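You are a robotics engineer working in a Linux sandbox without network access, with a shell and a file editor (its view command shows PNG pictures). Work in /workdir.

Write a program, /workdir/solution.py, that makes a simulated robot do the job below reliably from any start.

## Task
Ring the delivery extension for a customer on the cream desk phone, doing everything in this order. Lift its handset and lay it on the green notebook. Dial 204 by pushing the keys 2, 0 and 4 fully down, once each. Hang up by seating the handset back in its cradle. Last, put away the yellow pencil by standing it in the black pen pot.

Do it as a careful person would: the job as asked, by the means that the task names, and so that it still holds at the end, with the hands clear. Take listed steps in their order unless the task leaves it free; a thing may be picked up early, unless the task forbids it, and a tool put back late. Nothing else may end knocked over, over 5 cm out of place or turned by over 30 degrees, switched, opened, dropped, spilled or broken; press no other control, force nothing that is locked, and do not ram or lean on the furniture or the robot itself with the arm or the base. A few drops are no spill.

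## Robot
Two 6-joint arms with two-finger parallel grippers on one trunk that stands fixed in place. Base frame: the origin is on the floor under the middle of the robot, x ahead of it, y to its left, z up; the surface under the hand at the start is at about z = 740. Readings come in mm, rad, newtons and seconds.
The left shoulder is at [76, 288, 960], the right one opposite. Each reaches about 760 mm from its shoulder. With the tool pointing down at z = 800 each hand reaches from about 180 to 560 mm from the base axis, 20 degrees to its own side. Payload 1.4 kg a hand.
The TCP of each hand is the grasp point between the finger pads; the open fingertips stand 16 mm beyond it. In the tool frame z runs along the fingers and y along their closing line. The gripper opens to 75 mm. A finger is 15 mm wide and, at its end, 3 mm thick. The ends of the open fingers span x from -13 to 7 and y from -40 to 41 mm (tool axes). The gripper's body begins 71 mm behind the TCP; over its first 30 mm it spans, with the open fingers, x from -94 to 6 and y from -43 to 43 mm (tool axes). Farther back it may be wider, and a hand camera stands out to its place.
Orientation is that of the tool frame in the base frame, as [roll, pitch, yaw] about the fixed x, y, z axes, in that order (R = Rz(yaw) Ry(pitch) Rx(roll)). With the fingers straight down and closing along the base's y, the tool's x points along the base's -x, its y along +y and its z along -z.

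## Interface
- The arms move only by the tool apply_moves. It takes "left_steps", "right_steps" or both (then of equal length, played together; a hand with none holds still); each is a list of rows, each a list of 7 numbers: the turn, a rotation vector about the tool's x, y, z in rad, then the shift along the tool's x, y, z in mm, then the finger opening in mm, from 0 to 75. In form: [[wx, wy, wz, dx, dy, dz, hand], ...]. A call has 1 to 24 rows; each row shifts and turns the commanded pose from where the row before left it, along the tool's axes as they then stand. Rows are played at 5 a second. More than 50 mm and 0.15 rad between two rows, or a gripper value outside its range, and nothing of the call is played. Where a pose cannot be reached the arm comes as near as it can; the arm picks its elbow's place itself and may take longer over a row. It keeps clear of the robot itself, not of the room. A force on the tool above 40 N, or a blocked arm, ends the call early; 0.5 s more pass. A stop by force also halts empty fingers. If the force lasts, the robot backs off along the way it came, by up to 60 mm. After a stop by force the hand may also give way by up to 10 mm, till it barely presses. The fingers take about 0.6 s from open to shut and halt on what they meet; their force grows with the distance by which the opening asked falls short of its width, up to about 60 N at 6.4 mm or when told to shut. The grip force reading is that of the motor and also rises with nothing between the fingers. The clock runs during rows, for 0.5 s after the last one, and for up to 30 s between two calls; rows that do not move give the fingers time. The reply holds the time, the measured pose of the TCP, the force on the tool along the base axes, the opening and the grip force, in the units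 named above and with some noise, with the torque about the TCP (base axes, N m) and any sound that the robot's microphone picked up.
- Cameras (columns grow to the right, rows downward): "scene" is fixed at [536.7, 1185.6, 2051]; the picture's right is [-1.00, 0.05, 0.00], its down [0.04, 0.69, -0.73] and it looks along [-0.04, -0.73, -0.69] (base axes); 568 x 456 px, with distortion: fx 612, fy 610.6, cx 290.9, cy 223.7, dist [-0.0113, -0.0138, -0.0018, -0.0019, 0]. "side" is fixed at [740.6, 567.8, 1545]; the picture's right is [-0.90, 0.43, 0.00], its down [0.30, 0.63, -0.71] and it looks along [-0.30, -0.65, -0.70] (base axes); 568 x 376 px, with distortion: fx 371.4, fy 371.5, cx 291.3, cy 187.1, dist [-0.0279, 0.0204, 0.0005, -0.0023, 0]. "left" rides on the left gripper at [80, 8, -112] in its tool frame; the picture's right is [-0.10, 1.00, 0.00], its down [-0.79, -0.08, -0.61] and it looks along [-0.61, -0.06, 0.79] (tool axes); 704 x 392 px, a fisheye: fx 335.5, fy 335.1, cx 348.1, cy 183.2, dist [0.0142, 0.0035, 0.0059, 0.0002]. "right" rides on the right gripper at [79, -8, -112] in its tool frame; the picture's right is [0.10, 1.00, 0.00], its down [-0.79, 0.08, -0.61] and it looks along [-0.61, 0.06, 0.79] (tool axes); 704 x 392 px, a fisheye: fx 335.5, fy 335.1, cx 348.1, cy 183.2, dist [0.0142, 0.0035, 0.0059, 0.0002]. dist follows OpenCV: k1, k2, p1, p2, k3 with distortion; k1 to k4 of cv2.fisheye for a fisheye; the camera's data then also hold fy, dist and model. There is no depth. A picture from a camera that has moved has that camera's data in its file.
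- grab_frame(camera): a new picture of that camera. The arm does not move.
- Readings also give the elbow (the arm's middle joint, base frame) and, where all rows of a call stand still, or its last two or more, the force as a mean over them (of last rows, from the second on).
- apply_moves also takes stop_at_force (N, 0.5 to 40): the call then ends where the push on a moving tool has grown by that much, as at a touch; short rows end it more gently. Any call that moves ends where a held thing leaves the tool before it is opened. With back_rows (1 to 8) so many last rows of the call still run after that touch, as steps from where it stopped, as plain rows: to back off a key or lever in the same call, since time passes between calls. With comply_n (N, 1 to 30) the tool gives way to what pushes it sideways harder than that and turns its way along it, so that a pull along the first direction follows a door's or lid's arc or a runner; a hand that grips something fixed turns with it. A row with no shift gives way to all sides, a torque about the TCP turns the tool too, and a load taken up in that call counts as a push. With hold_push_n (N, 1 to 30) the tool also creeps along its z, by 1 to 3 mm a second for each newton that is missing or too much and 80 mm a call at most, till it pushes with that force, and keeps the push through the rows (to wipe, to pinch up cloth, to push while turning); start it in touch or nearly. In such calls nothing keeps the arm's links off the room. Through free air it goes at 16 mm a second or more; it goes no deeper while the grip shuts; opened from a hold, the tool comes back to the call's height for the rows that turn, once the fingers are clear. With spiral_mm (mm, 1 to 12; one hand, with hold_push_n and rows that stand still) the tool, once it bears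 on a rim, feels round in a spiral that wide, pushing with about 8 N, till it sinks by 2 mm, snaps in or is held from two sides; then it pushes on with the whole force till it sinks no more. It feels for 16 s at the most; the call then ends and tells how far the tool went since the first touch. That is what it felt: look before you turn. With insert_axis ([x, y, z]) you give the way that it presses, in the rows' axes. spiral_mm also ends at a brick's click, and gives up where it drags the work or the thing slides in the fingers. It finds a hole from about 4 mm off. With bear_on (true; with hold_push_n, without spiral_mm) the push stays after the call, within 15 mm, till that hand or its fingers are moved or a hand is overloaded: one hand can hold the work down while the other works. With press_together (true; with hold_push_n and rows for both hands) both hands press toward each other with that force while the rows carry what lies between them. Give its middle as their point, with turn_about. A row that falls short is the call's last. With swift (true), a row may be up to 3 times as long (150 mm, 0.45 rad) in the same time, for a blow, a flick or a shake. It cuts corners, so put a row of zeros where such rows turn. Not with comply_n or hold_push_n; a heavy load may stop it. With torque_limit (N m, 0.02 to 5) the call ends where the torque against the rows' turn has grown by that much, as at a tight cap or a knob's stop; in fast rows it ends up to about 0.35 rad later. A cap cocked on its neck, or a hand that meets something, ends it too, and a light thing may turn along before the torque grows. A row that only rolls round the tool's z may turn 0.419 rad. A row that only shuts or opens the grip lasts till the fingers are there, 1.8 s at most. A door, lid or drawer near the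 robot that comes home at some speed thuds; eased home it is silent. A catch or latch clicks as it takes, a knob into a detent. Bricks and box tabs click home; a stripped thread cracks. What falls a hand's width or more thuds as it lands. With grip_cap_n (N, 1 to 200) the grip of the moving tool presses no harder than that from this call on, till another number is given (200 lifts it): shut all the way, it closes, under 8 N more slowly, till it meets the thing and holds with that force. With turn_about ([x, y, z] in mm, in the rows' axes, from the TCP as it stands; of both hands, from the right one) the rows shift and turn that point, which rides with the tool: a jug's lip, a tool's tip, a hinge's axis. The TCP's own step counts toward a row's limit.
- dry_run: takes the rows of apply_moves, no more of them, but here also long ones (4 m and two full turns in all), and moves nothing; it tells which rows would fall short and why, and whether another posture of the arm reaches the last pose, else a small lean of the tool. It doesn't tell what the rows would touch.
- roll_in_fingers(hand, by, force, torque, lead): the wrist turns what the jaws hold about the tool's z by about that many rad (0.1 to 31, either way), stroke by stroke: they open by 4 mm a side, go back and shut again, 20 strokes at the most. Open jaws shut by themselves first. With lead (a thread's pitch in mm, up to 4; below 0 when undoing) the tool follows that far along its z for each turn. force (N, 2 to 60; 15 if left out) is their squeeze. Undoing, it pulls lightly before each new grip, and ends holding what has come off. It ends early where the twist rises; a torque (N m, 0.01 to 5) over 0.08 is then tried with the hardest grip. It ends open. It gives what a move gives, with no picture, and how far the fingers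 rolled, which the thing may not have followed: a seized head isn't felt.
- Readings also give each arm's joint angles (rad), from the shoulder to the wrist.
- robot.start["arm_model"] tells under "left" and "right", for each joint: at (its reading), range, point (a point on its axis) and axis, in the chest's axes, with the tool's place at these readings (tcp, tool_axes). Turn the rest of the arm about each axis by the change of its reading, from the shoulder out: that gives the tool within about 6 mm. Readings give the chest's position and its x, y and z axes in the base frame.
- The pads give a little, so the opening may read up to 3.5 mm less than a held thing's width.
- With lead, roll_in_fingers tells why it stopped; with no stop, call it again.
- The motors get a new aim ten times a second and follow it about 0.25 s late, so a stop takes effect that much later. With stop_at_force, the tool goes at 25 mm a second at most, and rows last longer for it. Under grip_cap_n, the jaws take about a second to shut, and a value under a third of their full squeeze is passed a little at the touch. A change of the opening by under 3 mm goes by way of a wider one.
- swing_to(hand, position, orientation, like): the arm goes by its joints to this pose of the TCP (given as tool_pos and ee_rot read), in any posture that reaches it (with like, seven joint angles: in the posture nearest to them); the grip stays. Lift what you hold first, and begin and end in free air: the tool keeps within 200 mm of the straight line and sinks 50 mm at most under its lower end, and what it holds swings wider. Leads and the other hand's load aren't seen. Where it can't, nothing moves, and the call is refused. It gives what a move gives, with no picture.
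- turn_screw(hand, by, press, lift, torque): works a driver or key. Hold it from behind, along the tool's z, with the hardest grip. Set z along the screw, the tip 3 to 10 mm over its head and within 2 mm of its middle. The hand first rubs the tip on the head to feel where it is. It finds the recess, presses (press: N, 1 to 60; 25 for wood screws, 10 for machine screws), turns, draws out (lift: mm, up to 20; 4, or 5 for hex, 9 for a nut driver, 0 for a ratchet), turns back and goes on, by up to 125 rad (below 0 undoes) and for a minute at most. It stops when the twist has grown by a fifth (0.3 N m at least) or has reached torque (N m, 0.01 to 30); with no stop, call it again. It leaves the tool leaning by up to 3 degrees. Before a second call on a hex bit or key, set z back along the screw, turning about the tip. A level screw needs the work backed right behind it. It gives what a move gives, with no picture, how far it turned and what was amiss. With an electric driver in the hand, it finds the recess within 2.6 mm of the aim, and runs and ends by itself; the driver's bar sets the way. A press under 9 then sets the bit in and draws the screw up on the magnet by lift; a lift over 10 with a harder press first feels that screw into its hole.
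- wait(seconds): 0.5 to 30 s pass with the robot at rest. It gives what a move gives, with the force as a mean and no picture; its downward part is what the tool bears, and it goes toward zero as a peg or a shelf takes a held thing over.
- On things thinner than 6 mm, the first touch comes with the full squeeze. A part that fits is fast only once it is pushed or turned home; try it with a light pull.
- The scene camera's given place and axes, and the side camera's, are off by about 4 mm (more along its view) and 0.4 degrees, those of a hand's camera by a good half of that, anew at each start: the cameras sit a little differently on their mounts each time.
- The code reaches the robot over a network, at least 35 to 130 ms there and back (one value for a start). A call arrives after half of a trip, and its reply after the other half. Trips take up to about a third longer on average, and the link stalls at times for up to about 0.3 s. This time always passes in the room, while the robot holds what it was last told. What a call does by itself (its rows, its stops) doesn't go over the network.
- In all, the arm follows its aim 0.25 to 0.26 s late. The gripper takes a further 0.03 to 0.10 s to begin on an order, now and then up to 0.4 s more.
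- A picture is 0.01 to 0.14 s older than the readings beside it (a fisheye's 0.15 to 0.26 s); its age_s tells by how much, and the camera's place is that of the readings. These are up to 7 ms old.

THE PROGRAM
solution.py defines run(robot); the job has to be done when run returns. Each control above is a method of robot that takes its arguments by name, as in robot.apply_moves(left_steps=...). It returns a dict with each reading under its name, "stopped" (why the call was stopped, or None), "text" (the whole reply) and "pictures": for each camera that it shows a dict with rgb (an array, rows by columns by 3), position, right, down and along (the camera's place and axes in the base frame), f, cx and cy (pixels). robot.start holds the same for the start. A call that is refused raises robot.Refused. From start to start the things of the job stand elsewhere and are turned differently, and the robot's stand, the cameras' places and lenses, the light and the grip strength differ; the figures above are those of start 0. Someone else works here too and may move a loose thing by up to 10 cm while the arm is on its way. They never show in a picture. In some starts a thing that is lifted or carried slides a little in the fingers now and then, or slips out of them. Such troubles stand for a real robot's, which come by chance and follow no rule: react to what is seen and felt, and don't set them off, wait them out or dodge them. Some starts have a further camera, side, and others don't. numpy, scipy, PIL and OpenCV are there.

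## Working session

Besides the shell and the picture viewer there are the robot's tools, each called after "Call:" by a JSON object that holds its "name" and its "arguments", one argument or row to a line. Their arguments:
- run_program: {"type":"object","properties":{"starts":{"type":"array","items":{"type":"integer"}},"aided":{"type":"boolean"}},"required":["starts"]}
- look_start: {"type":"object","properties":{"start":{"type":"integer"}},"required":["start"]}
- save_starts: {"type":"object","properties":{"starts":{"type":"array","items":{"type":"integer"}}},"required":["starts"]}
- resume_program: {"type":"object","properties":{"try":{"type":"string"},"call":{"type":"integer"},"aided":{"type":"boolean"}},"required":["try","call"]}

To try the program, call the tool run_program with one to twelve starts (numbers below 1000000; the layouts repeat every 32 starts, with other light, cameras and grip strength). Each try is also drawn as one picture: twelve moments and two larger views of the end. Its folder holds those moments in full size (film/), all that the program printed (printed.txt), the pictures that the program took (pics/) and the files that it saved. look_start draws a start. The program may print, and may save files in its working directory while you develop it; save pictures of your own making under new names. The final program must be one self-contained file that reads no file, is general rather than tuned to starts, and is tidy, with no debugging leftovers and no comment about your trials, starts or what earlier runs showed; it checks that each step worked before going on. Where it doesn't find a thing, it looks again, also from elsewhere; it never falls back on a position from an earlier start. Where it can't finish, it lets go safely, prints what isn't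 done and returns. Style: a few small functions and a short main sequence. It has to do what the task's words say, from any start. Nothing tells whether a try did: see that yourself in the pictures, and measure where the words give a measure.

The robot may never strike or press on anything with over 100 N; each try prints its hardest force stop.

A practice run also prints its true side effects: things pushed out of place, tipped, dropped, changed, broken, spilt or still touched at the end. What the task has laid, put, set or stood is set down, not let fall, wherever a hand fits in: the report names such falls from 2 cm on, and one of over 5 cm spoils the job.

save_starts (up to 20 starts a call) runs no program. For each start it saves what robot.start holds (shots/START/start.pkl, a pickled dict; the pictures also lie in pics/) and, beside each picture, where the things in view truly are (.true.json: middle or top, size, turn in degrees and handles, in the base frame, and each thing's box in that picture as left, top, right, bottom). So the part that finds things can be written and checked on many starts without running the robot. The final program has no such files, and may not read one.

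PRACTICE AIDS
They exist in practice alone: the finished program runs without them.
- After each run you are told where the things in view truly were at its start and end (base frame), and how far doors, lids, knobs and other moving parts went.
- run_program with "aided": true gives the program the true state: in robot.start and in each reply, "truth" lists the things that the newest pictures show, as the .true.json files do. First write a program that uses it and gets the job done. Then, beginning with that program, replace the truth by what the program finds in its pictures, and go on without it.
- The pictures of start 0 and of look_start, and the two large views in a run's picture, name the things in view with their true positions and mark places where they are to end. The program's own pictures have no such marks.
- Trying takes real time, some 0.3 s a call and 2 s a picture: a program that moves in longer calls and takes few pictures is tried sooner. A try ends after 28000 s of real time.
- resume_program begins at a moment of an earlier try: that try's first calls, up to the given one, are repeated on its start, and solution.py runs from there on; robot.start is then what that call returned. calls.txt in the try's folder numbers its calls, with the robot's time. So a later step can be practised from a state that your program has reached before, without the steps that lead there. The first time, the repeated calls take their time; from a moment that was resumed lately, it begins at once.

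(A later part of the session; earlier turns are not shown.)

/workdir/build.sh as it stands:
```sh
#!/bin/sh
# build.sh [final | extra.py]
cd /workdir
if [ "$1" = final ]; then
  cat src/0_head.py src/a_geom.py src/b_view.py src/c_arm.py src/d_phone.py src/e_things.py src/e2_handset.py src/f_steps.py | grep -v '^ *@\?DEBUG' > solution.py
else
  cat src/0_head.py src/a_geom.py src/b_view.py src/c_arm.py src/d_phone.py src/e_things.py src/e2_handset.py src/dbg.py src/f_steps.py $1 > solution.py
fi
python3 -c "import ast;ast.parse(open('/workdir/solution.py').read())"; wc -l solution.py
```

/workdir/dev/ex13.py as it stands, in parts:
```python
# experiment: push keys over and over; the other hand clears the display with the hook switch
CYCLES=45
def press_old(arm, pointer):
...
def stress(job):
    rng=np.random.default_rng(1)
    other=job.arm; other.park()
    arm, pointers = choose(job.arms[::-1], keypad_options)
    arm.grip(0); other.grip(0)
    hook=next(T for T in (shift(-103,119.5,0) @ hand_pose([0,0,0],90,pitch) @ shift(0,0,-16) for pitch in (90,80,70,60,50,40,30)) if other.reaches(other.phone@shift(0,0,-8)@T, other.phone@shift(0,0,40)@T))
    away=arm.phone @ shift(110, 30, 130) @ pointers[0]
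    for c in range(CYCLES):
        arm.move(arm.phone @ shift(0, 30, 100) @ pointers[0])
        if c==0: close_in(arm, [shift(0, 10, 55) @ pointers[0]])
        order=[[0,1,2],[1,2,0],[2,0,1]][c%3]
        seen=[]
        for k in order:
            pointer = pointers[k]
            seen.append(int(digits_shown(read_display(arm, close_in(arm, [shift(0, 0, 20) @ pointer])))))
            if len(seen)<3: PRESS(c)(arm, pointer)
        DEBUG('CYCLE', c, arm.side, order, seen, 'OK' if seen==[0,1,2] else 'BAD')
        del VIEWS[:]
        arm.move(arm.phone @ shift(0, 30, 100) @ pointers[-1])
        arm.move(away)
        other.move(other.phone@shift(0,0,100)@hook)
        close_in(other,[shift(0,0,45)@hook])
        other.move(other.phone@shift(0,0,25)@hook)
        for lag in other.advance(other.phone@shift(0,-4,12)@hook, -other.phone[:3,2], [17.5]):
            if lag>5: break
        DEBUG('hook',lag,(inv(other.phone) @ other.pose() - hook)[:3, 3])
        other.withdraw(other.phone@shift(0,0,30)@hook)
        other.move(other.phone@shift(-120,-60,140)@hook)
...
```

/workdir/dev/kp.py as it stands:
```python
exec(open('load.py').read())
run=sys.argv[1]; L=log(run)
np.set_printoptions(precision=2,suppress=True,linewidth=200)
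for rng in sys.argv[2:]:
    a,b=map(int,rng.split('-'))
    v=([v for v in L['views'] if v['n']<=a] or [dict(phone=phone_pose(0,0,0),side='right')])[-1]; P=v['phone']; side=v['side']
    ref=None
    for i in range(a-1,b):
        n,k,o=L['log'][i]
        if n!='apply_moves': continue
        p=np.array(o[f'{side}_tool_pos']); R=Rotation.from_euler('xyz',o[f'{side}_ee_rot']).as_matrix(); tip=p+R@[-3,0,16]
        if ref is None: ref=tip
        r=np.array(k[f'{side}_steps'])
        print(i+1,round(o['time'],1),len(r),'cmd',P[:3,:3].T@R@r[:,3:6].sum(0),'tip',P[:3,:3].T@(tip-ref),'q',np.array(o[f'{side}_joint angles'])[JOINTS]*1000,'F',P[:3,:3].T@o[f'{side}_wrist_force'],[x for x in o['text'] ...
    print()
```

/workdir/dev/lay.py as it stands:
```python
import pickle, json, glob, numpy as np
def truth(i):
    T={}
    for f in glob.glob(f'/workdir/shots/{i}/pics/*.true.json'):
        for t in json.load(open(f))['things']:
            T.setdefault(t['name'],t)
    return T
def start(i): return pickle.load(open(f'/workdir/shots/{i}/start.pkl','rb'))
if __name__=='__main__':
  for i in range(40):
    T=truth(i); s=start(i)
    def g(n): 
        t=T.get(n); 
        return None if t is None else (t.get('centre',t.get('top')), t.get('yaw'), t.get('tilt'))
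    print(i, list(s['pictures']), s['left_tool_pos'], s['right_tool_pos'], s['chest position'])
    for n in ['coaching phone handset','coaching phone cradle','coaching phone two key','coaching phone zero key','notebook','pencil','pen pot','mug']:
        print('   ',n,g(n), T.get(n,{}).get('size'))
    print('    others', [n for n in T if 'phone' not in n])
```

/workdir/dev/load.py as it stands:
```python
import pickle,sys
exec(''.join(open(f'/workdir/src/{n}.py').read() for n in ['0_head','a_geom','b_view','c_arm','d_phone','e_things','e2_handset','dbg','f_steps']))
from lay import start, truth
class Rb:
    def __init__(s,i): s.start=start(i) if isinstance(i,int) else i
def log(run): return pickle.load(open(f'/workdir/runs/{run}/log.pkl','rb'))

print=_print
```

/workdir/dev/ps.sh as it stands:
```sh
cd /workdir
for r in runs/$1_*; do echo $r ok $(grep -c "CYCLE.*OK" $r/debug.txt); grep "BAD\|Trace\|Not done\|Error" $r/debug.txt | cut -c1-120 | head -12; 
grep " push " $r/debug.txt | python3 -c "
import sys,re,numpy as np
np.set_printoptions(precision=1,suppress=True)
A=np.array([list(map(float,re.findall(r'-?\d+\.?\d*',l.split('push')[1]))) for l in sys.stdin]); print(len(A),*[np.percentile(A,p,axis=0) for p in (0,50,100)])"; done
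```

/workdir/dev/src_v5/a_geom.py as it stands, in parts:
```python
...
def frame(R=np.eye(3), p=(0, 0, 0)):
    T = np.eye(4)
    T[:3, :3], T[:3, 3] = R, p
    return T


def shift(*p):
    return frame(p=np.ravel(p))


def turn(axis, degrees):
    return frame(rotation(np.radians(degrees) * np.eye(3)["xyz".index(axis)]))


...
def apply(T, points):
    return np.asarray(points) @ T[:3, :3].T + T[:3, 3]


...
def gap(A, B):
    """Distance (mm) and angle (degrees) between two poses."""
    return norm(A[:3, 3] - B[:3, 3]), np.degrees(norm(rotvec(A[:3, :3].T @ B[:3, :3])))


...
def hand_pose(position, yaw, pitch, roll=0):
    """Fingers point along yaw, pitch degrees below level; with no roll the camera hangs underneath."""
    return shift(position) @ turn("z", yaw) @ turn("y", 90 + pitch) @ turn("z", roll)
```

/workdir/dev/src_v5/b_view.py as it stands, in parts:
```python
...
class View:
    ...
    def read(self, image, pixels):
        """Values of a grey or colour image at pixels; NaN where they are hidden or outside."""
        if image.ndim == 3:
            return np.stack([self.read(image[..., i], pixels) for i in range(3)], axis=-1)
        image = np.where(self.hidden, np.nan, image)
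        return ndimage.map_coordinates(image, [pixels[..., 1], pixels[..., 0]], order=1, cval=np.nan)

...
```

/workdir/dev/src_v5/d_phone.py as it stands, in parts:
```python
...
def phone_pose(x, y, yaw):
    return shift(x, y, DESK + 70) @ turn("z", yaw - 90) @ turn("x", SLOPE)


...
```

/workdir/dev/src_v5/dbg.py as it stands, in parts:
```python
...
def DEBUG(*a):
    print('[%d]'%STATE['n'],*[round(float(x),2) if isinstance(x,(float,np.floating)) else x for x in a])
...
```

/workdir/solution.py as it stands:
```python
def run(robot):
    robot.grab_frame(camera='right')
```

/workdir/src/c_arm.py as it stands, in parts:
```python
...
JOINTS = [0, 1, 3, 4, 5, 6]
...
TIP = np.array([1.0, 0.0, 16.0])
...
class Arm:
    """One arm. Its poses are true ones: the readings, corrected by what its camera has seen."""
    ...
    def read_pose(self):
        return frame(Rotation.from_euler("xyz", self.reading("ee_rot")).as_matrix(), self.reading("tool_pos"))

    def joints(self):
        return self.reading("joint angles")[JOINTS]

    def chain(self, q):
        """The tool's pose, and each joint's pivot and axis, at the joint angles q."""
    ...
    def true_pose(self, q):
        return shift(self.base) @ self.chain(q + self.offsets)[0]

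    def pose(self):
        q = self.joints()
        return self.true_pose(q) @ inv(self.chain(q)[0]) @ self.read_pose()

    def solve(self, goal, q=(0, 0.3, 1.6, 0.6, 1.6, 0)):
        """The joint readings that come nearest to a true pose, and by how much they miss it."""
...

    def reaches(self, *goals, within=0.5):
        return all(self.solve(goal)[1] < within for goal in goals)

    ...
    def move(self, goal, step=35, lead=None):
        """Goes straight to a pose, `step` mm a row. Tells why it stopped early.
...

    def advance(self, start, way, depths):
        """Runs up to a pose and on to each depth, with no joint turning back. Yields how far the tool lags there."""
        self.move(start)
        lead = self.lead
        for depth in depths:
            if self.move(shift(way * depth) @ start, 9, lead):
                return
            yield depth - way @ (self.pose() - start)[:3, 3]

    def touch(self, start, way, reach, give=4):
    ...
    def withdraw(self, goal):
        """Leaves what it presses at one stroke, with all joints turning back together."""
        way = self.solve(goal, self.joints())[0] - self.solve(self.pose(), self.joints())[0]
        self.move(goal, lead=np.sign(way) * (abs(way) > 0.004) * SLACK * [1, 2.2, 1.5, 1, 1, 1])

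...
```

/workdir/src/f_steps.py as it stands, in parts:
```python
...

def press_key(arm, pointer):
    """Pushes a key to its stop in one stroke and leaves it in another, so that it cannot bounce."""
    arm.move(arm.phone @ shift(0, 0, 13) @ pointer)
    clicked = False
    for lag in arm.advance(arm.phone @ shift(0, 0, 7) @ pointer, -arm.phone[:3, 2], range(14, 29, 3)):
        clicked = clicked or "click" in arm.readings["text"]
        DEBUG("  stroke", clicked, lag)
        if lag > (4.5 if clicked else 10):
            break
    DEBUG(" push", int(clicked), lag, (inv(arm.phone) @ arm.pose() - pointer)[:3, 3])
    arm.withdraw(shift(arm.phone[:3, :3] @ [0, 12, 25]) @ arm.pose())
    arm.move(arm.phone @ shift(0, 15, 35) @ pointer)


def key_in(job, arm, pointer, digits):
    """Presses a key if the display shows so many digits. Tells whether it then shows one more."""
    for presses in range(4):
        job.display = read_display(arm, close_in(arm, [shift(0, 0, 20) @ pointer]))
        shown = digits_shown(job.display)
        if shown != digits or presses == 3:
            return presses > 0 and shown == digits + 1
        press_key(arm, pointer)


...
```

View /workdir/dev/g.png

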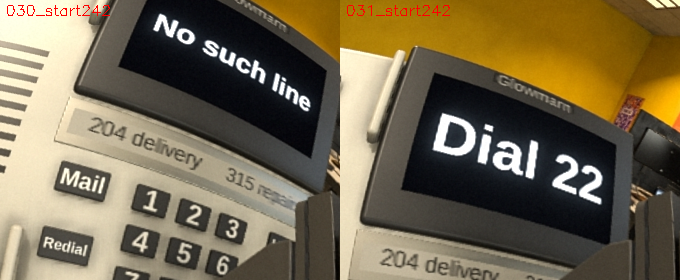

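```bash
cd /workdir && ./build.sh >/dev/null; cd dev && cat > jac.py <<'E'
exec(open('load.py').read())
import re
np.set_printoptions(precision=2,suppress=True,linewidth=200)
rb=Rb(0)
for run in sys.argv[1:]:
    L=log(run)
    for l in open(f'/workdir/runs/{run}/debug.txt'):
        m=re.match(r'\[(\d+)\]  push',l)
        if not m: continue
        n0=int(m.group(1)); n,k,o=L['log'][n0-1]; side='left' if 'left_steps' in k else 'right'
        P=[v for v in L['views'] if v['n']<=n0 and v['side']==side][-1]['phone']
        arm=Arm(rb,side,dict(rb.start)); q=np.array(o[side+'_joint angles'])[JOINTS]
        T,pv,ax=arm.chain(q); J=P[:3,:3].T@np.cross(ax,apply(T,TIP)-pv).T/1000
        J6=np.vstack([J,P[:3,:3].T@ax.T*.2]); dq=np.linalg.solve(J6,[0,0,-1,0,0,0])
        print(run,side[0],q,'\n  Jx',J[0],'Jy',J[1],'Jz',J[2],'\n  dq/mm',dq,'advance',-J[2]*dq)
        break
E
python3 jac.py 027_start242 027_start234 027_start232 024_start236 024_start240 022_start228
```

```text
027_start242 r [0.48 1.23 0.78 0.36 1.71 1.85] 
  Jx [-0.62  0.06  0.1   0.08  0.16 -0.  ] Jy [-0.21 -0.61 -0.47 -0.25  0.05  0.04] Jz [ 0.26 -0.35 -0.12 -0.   -0.08 -0.  ] 
  dq/mm [-0.61  5.85 -9.11  3.21 -0.42 -0.44] advance [ 0.15  2.02 -1.14  0.   -0.03 -0.  ]
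027_start234 r [0.39 1.24 0.7  0.55 1.66 1.8 ] 
  Jx [-0.62  0.06  0.09  0.08  0.16 -0.  ] Jy [-0.19 -0.6  -0.46 -0.24  0.04  0.04] Jz [ 0.23 -0.33 -0.1   0.03 -0.08 -0.01] 
  dq/mm [ -0.54   6.65 -10.71   4.02  -0.33  -0.43] advance [ 0.13  2.16 -1.12 -0.13 -0.03 -0.  ]
027_start232 l [-0.26  0.54  1.9   0.14  1.62  1.96] 
  Jx [ 0.42 -0.07 -0.18 -0.11 -0.15  0.  ] Jy [-0.19 -0.45 -0.47 -0.23  0.05  0.04] Jz [ 0.22 -0.23  0.01  0.04 -0.1  -0.02] 
  dq/mm [-0.99  3.45 -2.6  -0.89 -0.53 -0.84] advance [ 0.22  0.79  0.02  0.04 -0.05 -0.01]
024_start236 r [ 0.4   1.31  0.84 -0.02  1.75  1.76] 
  Jx [-0.68  0.06  0.08  0.05  0.17 -0.  ] Jy [-0.19 -0.64 -0.48 -0.25  0.05  0.04] Jz [ 0.23 -0.36 -0.15 -0.05 -0.07  0.01] 
  dq/mm [-0.53  5.92 -9.56  3.59 -0.45 -0.28] advance [ 0.12  2.12 -1.4   0.19 -0.03  0.  ]
024_start240 r [0.31 1.02 1.07 0.34 1.56 1.79] 
  Jx [-0.61  0.04  0.09  0.06  0.16 -0.  ] Jy [-0.17 -0.56 -0.48 -0.25  0.03  0.04] Jz [ 0.2  -0.33 -0.08  0.02 -0.09 -0.01] 
  dq/mm [-0.48  4.46 -5.95  1.49 -0.31 -0.36] advance [ 0.1   1.46 -0.49 -0.03 -0.03 -0.  ]
022_start228 r [0.19 1.11 1.02 0.17 1.48 1.72] 
  Jx [-0.66  0.02  0.05  0.03  0.16  0.  ] Jy [-0.13 -0.59 -0.48 -0.25  0.02  0.04] Jz [ 0.15 -0.34 -0.1  -0.   -0.09 -0.  ] 
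  dq/mm [-0.28  4.94 -7.13  2.21 -0.21 -0.18] advance [ 0.04  1.67 -0.7   0.01 -0.02 -0.  ]
```

```bash
cd /workdir && python3 - <<'E'
import sys
sys.path.insert(0,'dev'); from ed import *
sub('c_arm','''    def reaches(self, *goals''','''    def stiff(self, goal, q=None):
        """A pose with the fingertip where the goal has it, but the elbow as it is in q, or now."""
        q, free = self.solve(self.pose(), self.joints())[0] if q is None else q.copy(), [0, 1, 3]
        for _ in range(4):
            T, pivots, axes = self.chain(q + self.offsets)
            tip = apply(T, TIP)
            q[free] += np.linalg.solve(np.cross(axes, tip - pivots)[free].T, apply(goal, TIP) - self.base - tip)
        return self.true_pose(q)

    def reaches(self, *goals''')
sub('c_arm','''    def advance(self, start, way, depths):
        """Runs up to a pose and on to each depth, with no joint turning back. Yields how far the tool lags there."""
        self.move(start)
        lead = self.lead
        for depth in depths:
            if self.move(shift(way * depth) @ start, 9, lead):
                return
            yield depth - way @ (self.pose() - start)[:3, 3]
''','''    def advance(self, start, way, depths, posture=lambda goal: goal):
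        """Runs up to a pose and on to each depth, with no joint turning back. Yields how far the tool lags there."""
        self.move(posture(start))
        lead = self.lead
        for depth in depths:
            goal = posture(shift(way * depth) @ start)
            if self.move(goal, 9, lead):
                return
            yield way @ (goal - self.pose())[:3, 3]
''')
s=open('src/f_steps.py').read()
a=s.index('def press_key'); b=s.index('def key_in')
s=s[:a]+'''def press_key(arm, pointer):
    """Pushes a key to its stop in one stroke and leaves it in another.

    The elbow rests meanwhile: it would work against the shoulder, and the tip would bounce on the key."""
    key, outward, clicked = arm.phone @ pointer, arm.phone[:3, 2], False
    arm.move(arm.stiff(shift(14 * outward) @ key, arm.solve(key)[0]))
    for lag in arm.advance(shift(7 * outward) @ key, -outward, range(12, 27, 2), arm.stiff):
        clicked = clicked or "click" in arm.readings["text"]
        DEBUG("  stroke", clicked, lag)
        if lag > (3.5 if clicked else 9):
            break
    DEBUG(" push", int(clicked), lag, (inv(arm.phone) @ arm.pose() - pointer)[:3, :] @ [-3, 0, 16, 1])
    arm.withdraw(arm.stiff(arm.phone @ shift(0, 6, 20) @ pointer))
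    arm.move(arm.phone @ shift(0, 15, 35) @ pointer)


'''+s[b:]
open('src/f_steps.py','w').write(s)
s=open('dev/ex13.py').read()
s=s.replace('''other.phone[:3,2], [17.5]):
            if lag>5: break''','''other.phone[:3,2], np.arange(10,22,1.5)):
            if lag>4 or 'click' in other.readings['text']: break''').replace("CYCLES=45","CYCLES=8")
s=s.replace("        del VIEWS[:]\n","        del VIEWS[:-1]\n        if c==0: home=arm.phone\n        DEBUG('moved',gap(home,arm.phone))\n        if gap(home,arm.phone)[0]>10 or c==CYCLES-1: return\n")
open('dev/ex13.py','w').write(s)
E
./build.sh dev/ex13.py; cd dev; python3 - <<'E'
exec(open('load.py').read())
rb=Rb(0); L=log('027_start242'); arm=Arm(rb,'right',dict(rb.start))
for n in (100,104,115,127):
    arm.readings.update(L['log'][n-1][2]); print(gap(arm.chain(arm.joints())[0],arm.read_pose()))
arm.phone=[v for v in L['views'] if v['n']<=127][-1]['phone']
T=arm.pose(); o=arm.phone[:3,2]
for d in (-10,0,14,20):
    G=arm.stiff(shift(d*o)@T); print(d,(arm.solve(G,arm.joints())[0]*1000).round(),gap(G,shift(d*o)@T))
E
```

```text
1324 solution.py
(np.float64(0.5283035343645489), np.float64(0.0834993996170211))
(np.float64(0.11730259656909456), np.float64(0.045397330023559286))
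(np.float64(0.5239490953456148), np.float64(0.11246430641599228))
(np.float64(0.6292115412748943), np.float64(0.11155342768320191))
-10 [ 520. 1279.  790.  269. 1724. 1879.] (np.float64(0.5585712745289995), np.float64(2.0351666264348176))
0 [ 526. 1253.  790.  331. 1724. 1879.] (np.float64(0.00019671911311540212), np.float64(0.0007034564544392567))
14 [ 533. 1218.  790.  410. 1724. 1879.] (np.float64(0.7039821955700074), np.float64(2.5746910730046744))
20 [ 536. 1204.  790.  442. 1724. 1879.] (np.float64(0.9825269447250589), np.float64(3.5972314079586343))
```

Call:
{"name": "run_program", "arguments": {
  "starts": [242]
}}

```text
start 242: the program ran to its end; ended at 401 s after 380 calls; force stops 0; side effects: none; picture: runs/032_start242/film.png
truly, at the start (base frame, mm): coaching phone handset middle [681.0, 139.0, 856.0], turned -90.0 degrees; notebook middle [362.0, 312.0, 746.0], turned -56.0 degrees; coaching phone two key middle [676.0, 36.0, 823.0], slid to 0.0 (shut 0.0, open 2.0); coaching phone zero key middle [641.0, 36.0, 780.0], slid to 0.0 (shut 0.0, open 2.0); coaching phone four key middle [665.0, 57.0, 809.0], slid to 0.0 (shut 0.0, open 2.0); coaching phone cradle top [696.0, 139.0, 844.0], turned -90.0 degrees; pencil middle [350.0, -41.0, 743.0], turned -180.0 degrees; pen pot middle [398.0, -224.0, 787.0], turned -70.0 degrees; ballpoint middle [373.0, -220.0, 805.0], turned 20.0 degrees; ballpoint middle [415.0, -205.0, 805.0], turned 20.0 degrees; sponge middle [560.0, -260.0, 756.0]; ticket card middle [570.0, -430.0, 740.0], turned -87.0 degrees; mug middle [590.0, -120.0, 787.0], turned 20.0 degrees; ink pad middle [714.0, -270.0, 748.0], turned -90.0 degrees; extension card middle [560.0, -590.0, 740.0],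 turned -94.0 degrees; pencil middle [715.0, -445.0, 743.0], turned 178.0 degrees
truly, at the end (base frame, mm): coaching phone handset middle [365.0, 303.0, 777.0], turned -71.0 degrees; notebook middle [362.0, 312.0, 746.0], turned -56.0 degrees; coaching phone two key middle [688.0, 41.0, 823.0], slid to 0.0 (shut 0.0, open 2.0); coaching phone zero key middle [653.0, 40.0, 780.0], slid to 0.0 (shut 0.0, open 2.0); coaching phone four key middle [676.0, 62.0, 809.0], slid to 0.0 (shut 0.0, open 2.0); coaching phone cradle top [707.0, 144.0, 844.0], turned -90.0 degrees; pencil middle [350.0, -41.0, 743.0], turned -180.0 degrees; pen pot middle [398.0, -224.0, 787.0], turned -70.0 degrees; ballpoint middle [373.0, -220.0, 805.0], turned 20.0 degrees; ballpoint middle [415.0, -205.0, 805.0], turned 20.0 degrees; sponge middle [560.0, -260.0, 756.0]
truly, parts that move: coaching phone two key slides from 0 (shut) to 2 (open) mm: 0 at the start, 0 to 1.5 on the way, 0 at the end; coaching phone zero key slides from 0 (shut) to 2 (open) mm: 0 at the start, 0 to 1.5 on the way, 0 at the end; coaching phone four key slides from 0 (shut) to 2 (open) mm: 0 at the start, 0 to 1.5 on the way, 0 at the end; coaching phone redial key slides from 0 (shut) to 2 (open) mm: 0 at the start, 0 to 0 on the way, 0 at the end; coaching phone star key slides from 0 (shut) to 2 (open) mm: 0 at the start, 0 to 0 on the way, 0 at the end; coaching phone seven key slides from 0 (shut) to 2 (open) mm: 0 at the start, 0 to 0 on the way, 0 at the end; coaching phone mail key slides from 0 (shut) to 2 (open) mm: 0 at the start, 0 to 0 on the way, 0 at the end; coaching phone eight key slides from 0 (shut) to 2 (open) mm: 0 at the start, 0 to 0 on the way, 0 at the end
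```

```bash
cd /workdir && sh dev/ps.sh 032; grep "CYCLE\|push\|hook\|stroke\|moved" runs/032_start242/debug.txt | cut -c1-100 | head -70
```

```text
runs/032_start242 ok 4
[212] CYCLE 2 right [2, 0, 1] [0, 1, 4] BAD
[254] CYCLE 3 right [0, 1, 2] [0, 4, 4] BAD
[338] CYCLE 5 right [2, 0, 1] [0, 2, 2] BAD
14 [ 1.   3.5 -2.2 -3.2 -5.2] [ 1.   4.2 -0.9  1.9 -2.2] [ 1.   5.   1.  10.  -0.2]
[109]   stroke True 4.27
[109]  push 1 4.27 [-0.1 -3.2 -0.7]
[120]   stroke True 3.84
[120]  push 1 3.84 [-1.6  4.5 -1.2]
[129] CYCLE 0 right [0, 1, 2] [0, 1, 2] OK
[129] moved (np.float64(0.0), np.float64(0.0))
[142] hook 2.2 [ 1.2  2.1 -0.3]
[151]   stroke True 4.77
[151]  push 1 4.77 [-1.4  2.3 -0.2]
[161]   stroke True 2.8
[162]   stroke True 4.95
[162]  push 1 4.95 [-2.2  0.8 -2.1]
[170] CYCLE 1 right [1, 2, 0] [0, 1, 2] OK
[170] moved (np.float64(2.661256487397235), np.float64(0.8884890633993994))
[182] hook 0.35 [ 1.3 -2.7 -0.6]
[193]   stroke True 2.79
[194]   stroke True 4.8
[194]  push 1 4.8 [ 0.8 -3.  -2.2]
[203]   stroke True 3.7
[203]  push 1 3.7 [ 0.1  2.5 -1.3]
[212] CYCLE 2 right [2, 0, 1] [0, 1, 4] BAD
[212] moved (np.float64(0.8349497537731155), np.float64(0.3945021963614033))
[228] hook 1.57 [ 1.3  1.6 -0.9]
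[239]   stroke True 3.52
[239]  push 1 3.52 [-0.3  2.1 -1.5]
[249]   stroke True 4.01
[249]  push 1 4.01 [ 1.  -1.1 -0.9]
[254] CYCLE 3 right [0, 1, 2] [0, 4, 4] BAD
[254] moved (np.float64(2.5063096810138736), np.float64(0.905399955346639))
[265] hook 0.62 [ 0.7 -2.3 -0.4]
[276]   stroke True 3.26
[277]   stroke True 4.05
[277]  push 1 4.05 [ 0.5 -2.1 -2.9]
[286]   stroke True 3.08
[287]   stroke True 4.55
[287]  push 1 4.55 [-1.2  3.2 -2.5]
[293] CYCLE 4 right [1, 2, 0] [0, 1, 2] OK
[293] moved (np.float64(6.891647844619077), np.float64(1.478488565447744))
[304] hook 1.43 [ 0.6 -3.3  0.4]
[316]   stroke True 2.61
[317]   stroke True 3.89
[317]  push 1 3.89 [-1.7  1.6 -3.1]
[329]   stroke True 2.96
[330]   stroke True 4.46
[330]  push 1 4.46 [-1.5 10.  -2.6]
[338] CYCLE 5 right [2, 0, 1] [0, 2, 2] BAD
[338] moved (np.float64(6.189916190686997), np.float64(1.1837840409874236))
[349] hook 0.04 [ 0.6 -4.2  0.5]
[358]   stroke True 2.47
[359]   stroke True 2.81
[360]   stroke True 3.8
[360]  push 1 3.8 [-0.9  1.1 -5.2]
[368]   stroke True 3.32
[369]   stroke True 4.7
[369]  push 1 4.7 [-1.   5.4 -2.3]
[376] CYCLE 6 right [0, 1, 2] [0, 1, 2] OK
[376] moved (np.float64(15.16799794076165), np.float64(0.9483173265375341))
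```

```bash
cd /workdir/dev && python3 kp.py 032_start242 106-111 200-205 236-241 313-319 326-332; grep -n "text height" ../runs/032_start242/debug.txt | cut -d' ' -f1,4 | tr '\n' ' '
```

```text
107 126.2 2 cmd [ 2.09 -4.46 -9.4 ] tip [0. 0. 0.] q [ 487. 1162.  836.  386. 1710. 1852.] F [-2.2   1.56 -1.7 ] []
108 127.2 2 cmd [ 1.01 -5.09 -9.  ] tip [ 1.74 -4.83 -8.45] q [ 482. 1183.  834.  360. 1710. 1852.] F [ 5.   -6.    9.33] []
109 128.2 2 cmd [ -0.74  -2.59 -12.18] tip [  0.91 -10.07 -16.3 ] q [ 480. 1208.  827.  335. 1703. 1850.] F [ 2.9  -0.34  6.63] ['heard: click']
110 128.9 1 cmd [-4.07 26.38 36.44] tip [ 1.97 -6.01  2.6 ] q [ 485. 1159.  833.  426. 1703. 1854.] F [-5.    4.21 -9.52] []
111 129.9 2 cmd [ 1.52 -0.21  9.78] tip [ 3.67  1.67 14.83] q [ 489. 1065. 1000.  297. 1710. 1862.] F [ -7.2    5.75 -10.58] []

201 218.7 2 cmd [  4.01  -7.71 -12.83] tip [0. 0. 0.] q [ 487. 1133.  881.  351. 1703. 1854.] F [ 3.8  -5.02  7.54] []
202 219.7 2 cmd [  3.07 -12.   -14.17] tip [  4.37 -24.92 -18.4 ] q [ 483. 1183.  880.  337. 1707. 1854.] F [ 2.   -1.64  4.76] []
203 220.8 3 cmd [-1.66 13.33 -6.55] tip [  2.21  -8.12 -21.93] q [ 476. 1192.  876.  262. 1703. 1850.] F [ 6.9  -6.66 13.08] ['heard: click']
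204 221.6 1 cmd [-3.59 11.62 31.4 ] tip [  5.94 -15.88  -6.83] q [ 482. 1152.  878.  382. 1700. 1847.] F [ -5.     4.23 -10.02] []
205 222.6 2 cmd [ 1.62  0.03 10.26] tip [ 5.63 -8.42  5.92] q [ 489. 1084.  977.  321. 1707. 1859.] F [ -6.     7.34 -11.08] []

237 255.2 2 cmd [ 4.2  -0.46 -9.63] tip [0. 0. 0.] q [ 487. 1155.  862.  367. 1702. 1843.] F [ 6.5  -7.69 11.04] []
238 256.2 2 cmd [ 1.07 -3.93 -8.66] tip [ 2.05 -3.89 -8.96] q [ 482. 1182.  852.  346. 1702. 1838.] F [-3.2   4.25 -4.92] []
239 257.4 2 cmd [ -1.17   0.97 -10.87] tip [  0.44  -0.44 -16.5 ] q [ 478. 1204.  846.  291. 1698. 1833.] F [-1.6   1.2  -0.03] ['heard: click']
240 258.2 1 cmd [-4.63 23.61 34.83] tip [ 4.   -4.22  1.52] q [ 483. 1162.  829.  431. 1696. 1829.] F [ -4.6    4.37 -10.04] []
241 259.3 2 cmd [ 1.46 -0.33 10.12] tip [ 3.44  7.91 15.77] q [ 492. 1073.  970.  325. 1719. 1857.] F [-3.8   3.7  -6.43] []

314 331.8 2 cmd [-0.73  5.02 -4.84] tip [0. 0. 0.] q [ 534. 1203.  840.  358. 1735. 1880.] F [ 5.7  -6.22  9.27] []
315 332.7 2 cmd [ 0.79  1.02 -7.11] tip [-1.29  2.55 -3.49] q [ 532. 1215.  836.  328. 1735. 1880.] F [-0.9   1.73 -0.51] []
316 333.9 2 cmd [  1.53  -0.99 -14.57] tip [ -1.42   2.38 -15.61] q [ 524. 1246.  834.  258. 1730. 1876.] F [ 5.5  -2.39 10.79] ['heard: click']
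317 334.8 1 cmd [ 0.1  -0.08 -2.01] tip [ -1.5    3.7  -16.36] q [ 522. 1251.  824.  258. 1723. 1874.] F [-0.9  -0.02  2.98] []
318 335.8 2 cmd [-7.17 25.84 40.53] tip [1.68 5.68 5.76] q [ 527. 1192.  820.  396. 1719. 1871.] F [ 1.8  -2.76  1.73] []
319 336.7 2 cmd [1.46 0.11 9.84] tip [-2.42 14.14 20.76] q [ 543. 1114.  941.  316. 1740. 1892.] F [ -7.1    5.94 -10.81] []

327 343.7 2 cmd [ 2.79  3.15 -9.97] tip [0. 0. 0.] q [ 487. 1180.  792.  405. 1710. 1855.] F [ 4.9  -6.3   8.29] []
328 344.7 2 cmd [  0.81 -10.74 -12.51] tip [  2.2  -16.2  -13.84] q [ 483. 1218.  785.  391. 1709. 1854.] F [ 2.5  -1.87  4.56] []
329 345.6 2 cmd [-1.19  6.24 -9.42] tip [ -0.39  -1.7  -20.99] q [ 478. 1237.  784.  297. 1710. 1855.] F [ 5.5  -6.47 12.85] ['heard: click']
330 346.6 2 cmd [ 0.01 -0.12 -1.96] tip [ -0.95   0.53 -21.53] q [ 478. 1236.  792.  276. 1712. 1857.] F [-0.5   1.79  1.76] []
331 347.5 1 cmd [-4.33 19.22 35.87] tip [ 4.79 -9.91 -2.53] q [ 483. 1178.  810.  419. 1710. 1859.] F [ 3.3  -4.41  3.08] []
332 348.4 2 cmd [1.4  0.3  9.89] tip [ 3.63 -4.69  9.71] q [ 490. 1108.  922.  351. 1714. 1866.] F [-0.9   1.12 -2.58] []

41:[106] 36.79 47:[117] 26.16 53:[129] 21.68 62:[148] 36.34 68:[158] 25.53 75:[170] 20.92 84:[190] 36.74 91:[200] 24.86 97:[212] 10.29 106:[236] 36.73 112:[246] 10.39 118:[254] 10.37 127:[273] 36.23 134:[283] 25.45 141:[293] 20.82 150:[313] 36.79 157:[326] 20.24 164:[338] 20.13 173:[355] 36.71 182:[365] 26.15 189:[376] 21.59 
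```

```bash
cd /workdir/dev && cat > jit.py <<'E'
exec(open('load.py').read())
import glob,os,re
np.set_printoptions(precision=1,suppress=True,linewidth=200)
rb=Rb(0)
for d in sorted(glob.glob('../runs/02[24]_*')):
    run=os.path.basename(d); L=log(run)['log']
    E=[];E2=[]
    for l in open(d+'/debug.txt'):
        m=re.match(r'\[(\d+)\]  push',l)
        if not m: continue
        n0=int(m.group(1))-1; side='left' if 'left_steps' in L[n0][1] else 'right'
        arm=Arm(rb,side,dict(rb.start))
        i=n0; calls=[]
        while L[i][0]=='apply_moves': calls.append(i); i-=1
        calls=calls[::-1]; click=next(j for j in calls if 'click' in L[j][2]['text'])
        prev=L[i-1][2]
        for j in calls:
            if j>=click: break
            o=L[j][2]; q0=np.array(prev[side+'_joint angles'])[JOINTS]; q1=np.array(o[side+'_joint angles'])[JOINTS]
            T=arm.chain(q0)[0]
            for r in L[j][1][side+'_steps']: T=T@frame(Rotation.from_rotvec(r[:3]).as_matrix(),r[3:6])
            e=(q1-arm.solve(T,q0)[0])*1000
            (E if calls.index(j)>=3 else E2).append(e); prev=o
    E=np.array(E).reshape(-1,6);E2=np.array(E2)
    print(run,side[0],len(E),'creep rms',np.sqrt((E**2).mean(0)),'approach rms',np.sqrt((E2**2).mean(0)))
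E
python3 jit.py 2>/dev/null; python3 - <<'E'
import cv2,glob,numpy as np,json,os
fs=sorted(glob.glob('/workdir/runs/032_start242/pics/*right.png'))
print(len(fs),[os.path.basename(f)[:3] for f in fs][-45:])
E
```

```text
022_start224 r 14 creep rms [0.8 2.9 5.8 4.3 0.8 0.8] approach rms [ 3.2 10.6 10.3  6.3  3.   3.9]
022_start225 r 13 creep rms [0.8 3.5 6.9 4.6 0.8 1.2] approach rms [ 2.2 16.6 19.7 17.2  2.6  2.7]
022_start226 r 12 creep rms [ 1.1  5.  11.   8.4  0.1  0.6] approach rms [ 2.5 17.1 37.4 30.8  4.2  4. ]
022_start227 r 12 creep rms [ 1.1  6.2 12.   7.6  0.6  0.7] approach rms [ 3.3 12.9 33.5 27.7  3.4  4.5]
022_start228 r 11 creep rms [0.6 3.6 8.9 7.8 0.3 0.7] approach rms [ 2.3  7.1 18.5 15.   4.4  4.4]
022_start229 r 12 creep rms [1.3 2.8 6.5 4.7 0.9 0.8] approach rms [ 2.5 11.6  7.5  6.3  2.2  3.7]
022_start230 r 13 creep rms [0.8 3.8 8.3 7.2 0.2 0.3] approach rms [ 2.  17.5 28.9 20.7  3.2  2.3]
022_start231 r 12 creep rms [1.1 3.8 9.3 6.7 0.7 0.4] approach rms [ 2.9 19.2 29.1 23.9  2.1  4.6]
022_start232 l 11 creep rms [1.4 2.6 2.8 1.2 0.8 1.4] approach rms [2.3 9.7 7.6 5.4 3.3 3.4]
022_start233 r 10 creep rms [0.9 4.1 9.3 8.1 1.2 0.8] approach rms [ 4.1 12.1 30.  23.4  4.9  5.9]
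022_start234 r 12 creep rms [ 0.8  5.  11.1  7.2  0.8  0.6] approach rms [ 1.3 14.3 44.4 34.4  3.5  4.3]
022_start235 r 13 creep rms [ 1.   5.3 12.9 10.8  1.5  0.7] approach rms [ 3.4 18.  43.4 34.2  1.7  3.5]
024_start236 r 13 creep rms [ 1.   6.1 13.6  7.9  0.9  0.4] approach rms [ 3.5 16.9 45.5 40.9  2.6  5.5]
024_start237 r 15 creep rms [1.5 4.3 8.9 6.4 1.1 0.8] approach rms [ 2.  15.3 33.8 29.6  2.   3.8]
024_start238 r 13 creep rms [ 0.8  5.4 12.7  9.   1.5  0.8] approach rms [ 2.3 18.7 41.7 35.2  4.1  3. ]
024_start239 r 11 creep rms [ 0.9  6.  11.9  8.5  0.3  0.8] approach rms [ 1.6 14.2 36.4 28.4  4.3  5.2]
024_start240 r 14 creep rms [1.1 1.9 2.6 1.5 0.8 0.7] approach rms [ 3.  13.8  6.4  7.1  4.3  3.8]
024_start241 r 11 creep rms [0.6 5.  9.9 6.5 0.2 1. ] approach rms [ 2.4 16.6 29.6 20.4  5.4  4.8]
024_start242 r 25 creep rms [ 1.   5.3 10.9  7.9  1.1  0.6] approach rms [ 2.8 16.9 39.  32.6  3.6  4.6]
024_start243 r 10 creep rms [ 1.2  4.3 11.8  8.7  0.7  0.2] approach rms [ 2.4 13.  34.3 25.5  3.6  3.5]
024_start244 r 12 creep rms [0.4 3.5 7.8 6.4 0.1 0.8] approach rms [ 3.1 14.6 21.7 15.3  4.   5.7]
024_start245 r 11 creep rms [ 0.9  4.8 10.9  8.1  0.8  0.6] approach rms [ 1.8 18.2 36.9 30.1  3.9  2.7]
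27 ['000', '016', '019', '107', '111', '120', '125', '137', '151', '172', '183', '196', '218', '229', '242', '268', '278', '287', '307', '318', '328', '350', '363', '376', '394', '404', '416']
```

```bash
cd /workdir/dev && cat > lead.py <<'E'
exec(open('load.py').read())
np.set_printoptions(precision=0,suppress=True,linewidth=200)
rb=Rb(0); run=sys.argv[1]; side='right'; L=log(run)['log']; arm=Arm(rb,side,dict(rb.start)); arm.low[:]=-9; arm.high[:]=9; arm.low[2]=0.05
want=set()
for r in sys.argv[2:]:
    a,b=map(int,r.split('-')); want|=set(range(a,b+1))
def rp(o): return frame(Rotation.from_euler('xyz',o[side+'_ee_rot']).as_matrix(),o[side+'_tool_pos'])
C=None; last=None;qa0=None
for i,(n,k,o) in enumerate(L):
    if n!='apply_moves': continue
    if C is None:
        if side+'_steps' in k: C=rp(o)
        continue
    if side+'_steps' not in k: continue
    for r in k[side+'_steps']: C=C@frame(Rotation.from_rotvec(r[:3]).as_matrix(),r[3:6])
    q=np.array(o[side+'_joint angles'])[JOINTS]; qa,m=arm.solve(C,q)
    if i+1 in want: print(i+1,len(k[side+'_steps']),'q',q*1000,'lead',(qa-q)*1000,'daim',(qa-qa0)*1000,'dq',(q-last)*1000,'click' if 'click' in o['text'] else '', 'short' if 'joints allow' in o['text'] else '')
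    last,qa0=q,qa
E
python3 lead.py 032_start242 84-112 197-205; grep -c "joints allow" ../runs/032_start242/printed.txt
```

```text
89 4 q [ 346. -480. 1862. 1119. 1778.  274.] lead [-1. 12.  1. 10. -2.  7.] daim [461.  72. -19.  17. 282. 368.] dq [451.  66.  -9.  11. 274. 358.]  short
92 6 q [ 506.  211. 1503. 1070. 1583.    7.] lead [ -3.  19.   2.   5. -22.  -7.] daim [ 158.  698. -358.  -55. -215. -281.] dq [ 160.  691. -359.  -49. -195. -267.]  short
95 3 q [ 506.  218. 1491. 1079. 1580.    7.] lead [ -3.  12.  14.  -4. -19.  -7.] daim [ 0.  0. -0.  0.  0. -0.] dq [  0.   7. -12.   9.  -3.   0.]  short
97 17 q [ 543.  827. 1211.  323. 1710. 1897.] lead [  3.  20.  12. -14.  -0.  16.] daim [  43.  617. -282. -765.  149. 1912.] dq [  37.  609. -280. -756.  130. 1890.]  short
98 3 q [ 524.  981. 1112.  271. 1703. 1888.] lead [ -1.  18.  17. -24.  -6.   5.] daim [-24. 152. -94. -63. -13. -19.] dq [-19. 154. -99. -52.  -7.  -9.]  short
99 2 q [ 520.  979. 1110.  258. 1705. 1885.] lead [ -1.   0.  33. -17.  -2.   5.] daim [ -4. -20.  14.  -5.   6.  -3.] dq [ -4.  -2.  -2. -13.   2.  -3.]  short
100 2 q [ 522.  979. 1126.  253. 1705. 1892.] lead [-0. 11. 24. -4. -7.  6.] daim [ 3. 10.  7.  8. -4.  8.] dq [ 2.  0. 16. -5.  0.  7.]  short
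103 3 q [ 496. 1098. 1014.  251. 1721. 1861.] lead [-3. 19. 11. -5. -3.  5.] daim [ -29.  128. -125.   -4.   19.  -32.] dq [ -26.  119. -112.   -2.   16.  -31.]  short
104 2 q [ 494. 1098. 1000.  255. 1719. 1862.] lead [ -2.   7.  12. -10.  -8.   5.] daim [ -1. -12. -13.  -0.  -7.   1.] dq [ -2.   0. -14.   4.  -2.   1.]  short
107 2 q [ 487. 1162.  836.  386. 1710. 1852.] lead [ -4.  14.  34. -15. -12.   5.] daim [  -9.   71. -142.  125.  -13.  -11.] dq [  -7.   64. -164.  131.   -9.  -10.]  short
108 2 q [ 482. 1183.  834.  360. 1710. 1852.] lead [ -1.  18.  30. -14.  -8.   9.] daim [ -3.  25.  -6. -24.   4.   4.] dq [ -5.  21.  -2. -26.   0.   0.]  short
109 2 q [ 480. 1208.  827.  335. 1703. 1850.] lead [ -3.  26.  37. -56.  -1.  11.] daim [ -4.  33.   0. -68.   1.   0.] dq [ -2.  25.  -7. -25.  -7.  -2.] click short
110 1 q [ 485. 1159.  833.  426. 1703. 1854.] lead [  2. -21.  23. -10.  -9.   4.] daim [ 11. -96.  -9. 138.  -8.  -3.] dq [  5. -49.   6.  91.   0.   4.]  short
111 2 q [ 489. 1065. 1000.  297. 1710. 1862.] lead [ 6. -9. 20. -6.  2. 12.] daim [   8.  -82.  165. -126.   18.   15.] dq [   4.  -94.  167. -129.    7.    8.]  short
112 3 q [ 504. 1115. 1007.  389. 1676. 1885.] lead [  6.  15.  30.  -9. -17.  15.] daim [ 15.  74.  17.  89. -53.  27.] dq [ 15.  50.   7.  92. -34.  23.]  short
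197 2 q [ 496. 1100. 1004.  255. 1710. 1857.] lead [ -2.  -8.  47. -28.  -8.   8.] daim [-48.  14.  16. -39. -39. -37.] dq [-43.   2.  23. -42. -35. -31.]  short
198 2 q [ 496. 1098. 1000.  258. 1710. 1857.] lead [  0. -18.  39. -24.  -2.  16.] daim [  2. -11. -12.   8.   5.   8.] dq [ 0. -2. -4.  3.  0.  0.]  short
201 2 q [ 487. 1133.  881.  351. 1703. 1854.] lead [-3. 22. 28. -3. -9.  3.] daim [ -12.   74. -131.  113.  -13.  -16.] dq [  -9.   35. -119.   93.   -7.   -3.]  short
202 2 q [ 483. 1183.  880.  337. 1707. 1854.] lead [ -3.   6.  37. -34.  -9.   7.] daim [ -5.  34.   8. -44.   3.   4.] dq [ -4.  50.  -1. -14.   4.   0.]  short
203 3 q [ 476. 1192.  876.  262. 1703. 1850.] lead [ -3.  14.  42. -52.  -4.  12.] daim [ -7.  17.   1. -94.   1.   0.] dq [ -7.   9.  -4. -75.  -4.  -4.] click short
204 1 q [ 482. 1152.  878.  382. 1700. 1847.] lead [  6. -27.  32. -11.  -4.  10.] daim [ 15. -81.  -7. 161.  -3.  -5.] dq [  6. -40.   2. 120.  -3.  -3.]  short
205 2 q [ 489. 1084.  977.  321. 1707. 1859.] lead [  6. -25.  53. -30.   5.  14.] daim [  7. -66. 120. -79.  16.  17.] dq [  7. -68.  99. -61.   7.  12.]  short
0
```

```bash
cd /workdir; cat dev/lay.py; cd dev; python3 - <<'E'
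exec(open('load.py').read())
np.set_printoptions(precision=2,suppress=True,linewidth=200)
import os
print(sorted(map(int,os.listdir('/workdir/shots'))))
E
```

```text
import pickle, json, glob, numpy as np
def truth(i):
    T={}
    for f in glob.glob(f'/workdir/shots/{i}/pics/*.true.json'):
        for t in json.load(open(f))['things']:
            T.setdefault(t['name'],t)
    return T
def start(i): return pickle.load(open(f'/workdir/shots/{i}/start.pkl','rb'))
if __name__=='__main__':
  for i in range(40):
    T=truth(i); s=start(i)
    def g(n): 
        t=T.get(n); 
        return None if t is None else (t.get('centre',t.get('top')), t.get('yaw'), t.get('tilt'))
    print(i, list(s['pictures']), s['left_tool_pos'], s['right_tool_pos'], s['chest position'])
    for n in ['coaching phone handset','coaching phone cradle','coaching phone two key','coaching phone zero key','notebook','pencil','pen pot','mug']:
        print('   ',n,g(n), T.get(n,{}).get('size'))
    print('    others', [n for n in T if 'phone' not in n])
[0, 1, 2, 3, 4, 5, 6, 7, 8, 9, 10, 11, 12, 13, 14, 15, 16, 17, 18, 19, 20, 21, 22, 23, 24, 25, 26, 27, 28, 29, 30, 31, 32, 33, 34, 35, 36, 37, 38, 39]
```

```bash
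cd /workdir/dev && cat > post.py <<'E'
exec(open('load.py').read())
np.set_printoptions(precision=2,suppress=True,linewidth=220)
for i in range(32):
    T=truth(i); rb=Rb(i); t=T['coaching phone cradle']; yaw=t['yaw']+90; c=apply(shift(t['top'])@turn('z',yaw),[-32.6,-103,0]); P=phone_pose(c[0],c[1],yaw)
    line=f"{i:2d} keys {P[:2,3].round()} yaw {yaw:4.0f} pot {T['pen pot']['centre'][:2]} "
    for side in ('left','right'):
        arm=Arm(rb,side,dict(rb.start)); s=np.sign(arm.shoulder[1]); line+=' |'+side[0]
        for lean in (20,10,0,-10):
            for yw in (12,20):
                ptr=shift(*KEYS['2'],0)@turn('y',-s*yw)@hand_pose([0,0,0],90,90+lean,-s*90)@shift(4-TIP[0],0,-TIP[2])
                q,m=arm.solve(P@shift(0,0,-5)@ptr)
                if m<0.5: break
            if m>=0.5: line+='     --   '; continue
            Tt,pv,ax=arm.chain(q); J=P[:3,:3].T@np.cross(ax,apply(Tt,TIP)-pv).T/1000
            dq=np.linalg.solve(np.vstack([J,P[:3,:3].T@ax.T*.2]),[0,0,-1,0,0,0])
            line+=f" {q[2]:.2f}/{(J[2]*dq).clip(0).sum():.2f}"
    print(line)
E
python3 post.py
```

```text
 0 keys [663. -14.] yaw    0 pot [400.0, -248.0]  |l     --        --    1.13/0.66 1.32/0.60 |r     --        --    1.23/0.53 1.41/0.50
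 1 keys [663. -64.] yaw    0 pot [423.0, -236.0]  |l     --        --        --    1.12/0.89 |r     --    1.10/0.48 1.37/0.36 1.53/0.35
 2 keys [713. -64.] yaw    0 pot [488.0, -244.0]  |l     --        --        --        --    |r     --        --        --    1.18/0.73
 3 keys [663.  36.] yaw    0 pot [368.0, -202.0]  |l     --        --    1.30/0.44 1.47/0.43 |r     --        --        --    1.24/0.71
 4 keys [ 713. -114.] yaw    0 pot [480.0, -290.0]  |l     --        --        --        --    |r     --        --        --    1.28/0.56
 5 keys [663. -14.] yaw    0 pot [421.0, -159.0]  |l     --        --    1.13/0.66 1.32/0.60 |r     --        --    1.23/0.53 1.41/0.50
 6 keys [663. -64.] yaw    0 pot [461.0, -262.0]  |l     --        --        --    1.12/0.89 |r     --    1.10/0.48 1.37/0.36 1.53/0.35
 7 keys [663. -14.] yaw    0 pot [440.0, -220.0]  |l     --        --    1.13/0.66 1.32/0.60 |r     --        --    1.23/0.53 1.41/0.50
 8 keys [550. 388.] yaw   45 pot [511.0, 81.0]  |l 1.89/0.06 2.07/0.07 2.22/0.11 2.32/0.15 |r     --        --        --        --   
 9 keys [663.  36.] yaw    0 pot [370.0, -199.0]  |l     --        --    1.30/0.44 1.47/0.43 |r     --        --        --    1.24/0.71
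10 keys [663. -14.] yaw    0 pot [440.0, -108.0]  |l     --        --    1.13/0.66 1.32/0.60 |r     --        --    1.23/0.52 1.41/0.50
11 keys [663.  36.] yaw    0 pot [398.0, -202.0]  |l     --        --    1.29/0.44 1.46/0.43 |r     --        --        --    1.24/0.71
12 keys [713. -14.] yaw    0 pot [475.0, -216.0]  |l     --        --        --        --    |r     --        --        --        --   
13 keys [663. -14.] yaw    0 pot [434.0, -252.0]  |l     --        --    1.13/0.66 1.32/0.60 |r     --        --    1.23/0.53 1.41/0.50
14 keys [713. -14.] yaw    0 pot [489.0, -277.0]  |l     --        --        --        --    |r     --        --        --        --   
15 keys [ 713. -114.] yaw    0 pot [475.0, -366.0]  |l     --        --        --        --    |r     --        --        --    1.28/0.56
16 keys [663. -64.] yaw    0 pot [455.0, -236.0]  |l     --        --        --    1.11/0.89 |r     --    1.10/0.48 1.37/0.36 1.53/0.35
17 keys [ 663. -114.] yaw    0 pot [422.0, -272.0]  |l     --        --        --        --    |r     --    1.21/0.33 1.46/0.24 1.62/0.24
18 keys [663.  36.] yaw    0 pot [398.0, -224.0]  |l     --        --    1.30/0.44 1.47/0.43 |r     --        --        --    1.24/0.71
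19 keys [713. -64.] yaw    0 pot [454.0, -305.0]  |l     --        --        --        --    |r     --        --        --    1.18/0.73
20 keys [ 663. -114.] yaw    0 pot [409.0, -359.0]  |l     --        --        --        --    |r     --    1.21/0.33 1.46/0.24 1.62/0.24
21 keys [663. -14.] yaw    0 pot [434.0, -232.0]  |l     --        --    1.13/0.66 1.32/0.60 |r     --        --    1.23/0.53 1.41/0.50
22 keys [663. -14.] yaw    0 pot [435.0, -219.0]  |l     --        --    1.13/0.66 1.32/0.60 |r     --        --    1.23/0.53 1.41/0.50
23 keys [ 713. -114.] yaw    0 pot [497.0, -278.0]  |l     --        --        --        --    |r     --        --        --    1.28/0.56
24 keys [713. -64.] yaw    0 pot [476.0, -320.0]  |l     --        --        --        --    |r     --        --        --    1.18/0.73
25 keys [663. -64.] yaw    0 pot [454.0, -229.0]  |l     --        --        --    1.12/0.89 |r     --    1.10/0.48 1.36/0.36 1.53/0.35
26 keys [713. -64.] yaw    0 pot [491.0, -153.0]  |l     --        --        --        --    |r     --        --        --    1.18/0.73
27 keys [663. -64.] yaw    0 pot [432.0, -211.0]  |l     --        --        --    1.12/0.89 |r     --    1.10/0.48 1.37/0.36 1.53/0.35
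28 keys [663. -14.] yaw    0 pot [421.0, -197.0]  |l     --        --    1.13/0.66 1.32/0.60 |r     --        --    1.23/0.53 1.41/0.50
29 keys [713. -14.] yaw    0 pot [516.0, -204.0]  |l     --        --        --        --    |r     --        --        --        --   
30 keys [ 713. -114.] yaw    0 pot [481.0, -269.0]  |l     --        --        --        --    |r     --        --        --    1.28/0.55
31 keys [663. -64.] yaw    0 pot [432.0, -344.0]  |l     --        --        --    1.12/0.88 |r     --    1.10/0.48 1.37/0.36 1.53/0.35
```

```bash
cd /workdir/dev && python3 - <<'E'
exec(open('load.py').read())
L=log('032_start242')['log']; o=L[103][2]
R=Rotation.from_euler('xyz',o['right_ee_rot']).as_matrix(); w=R.T@phone_pose(0,0,0)[:3,2]*-1
src='''
import numpy as np
np.set_printoptions(precision=1,suppress=True,linewidth=200)
W=np.array(%r); N=np.array(%r)
def run(robot):
    out=open('debug.txt','w')
    last=[None,None]
    def go(d,n):
        o=robot.apply_moves(right_steps=[[0,0,0,*map(float,W*d),0.0]]*n)
        q=np.array(o['right_joint angles'])[[0,1,3,4,5]]*1000; p=np.array(o['right_tool_pos'])
        if last[0] is not None: print(d,n,q-last[0],round(N@(p-last[1]),2),file=out,flush=True)
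        last[:]=q,p
    go(0,1); go(-1,8)
    for i in range(5): go(.26,10)
    for i in range(30): go(.2,1)
    go(-1,19)
    for i in range(4): go(.52,5)
    for i in range(6): go(1.3,1)
    go(-1,18)
    for i in range(10): go(.13,10)
''' % (w.round(4).tolist(),(-phone_pose(0,0,0)[:3,2]).round(4).tolist())
open('../solution.py','w').write(src)
E
```

```text
(no output)
```

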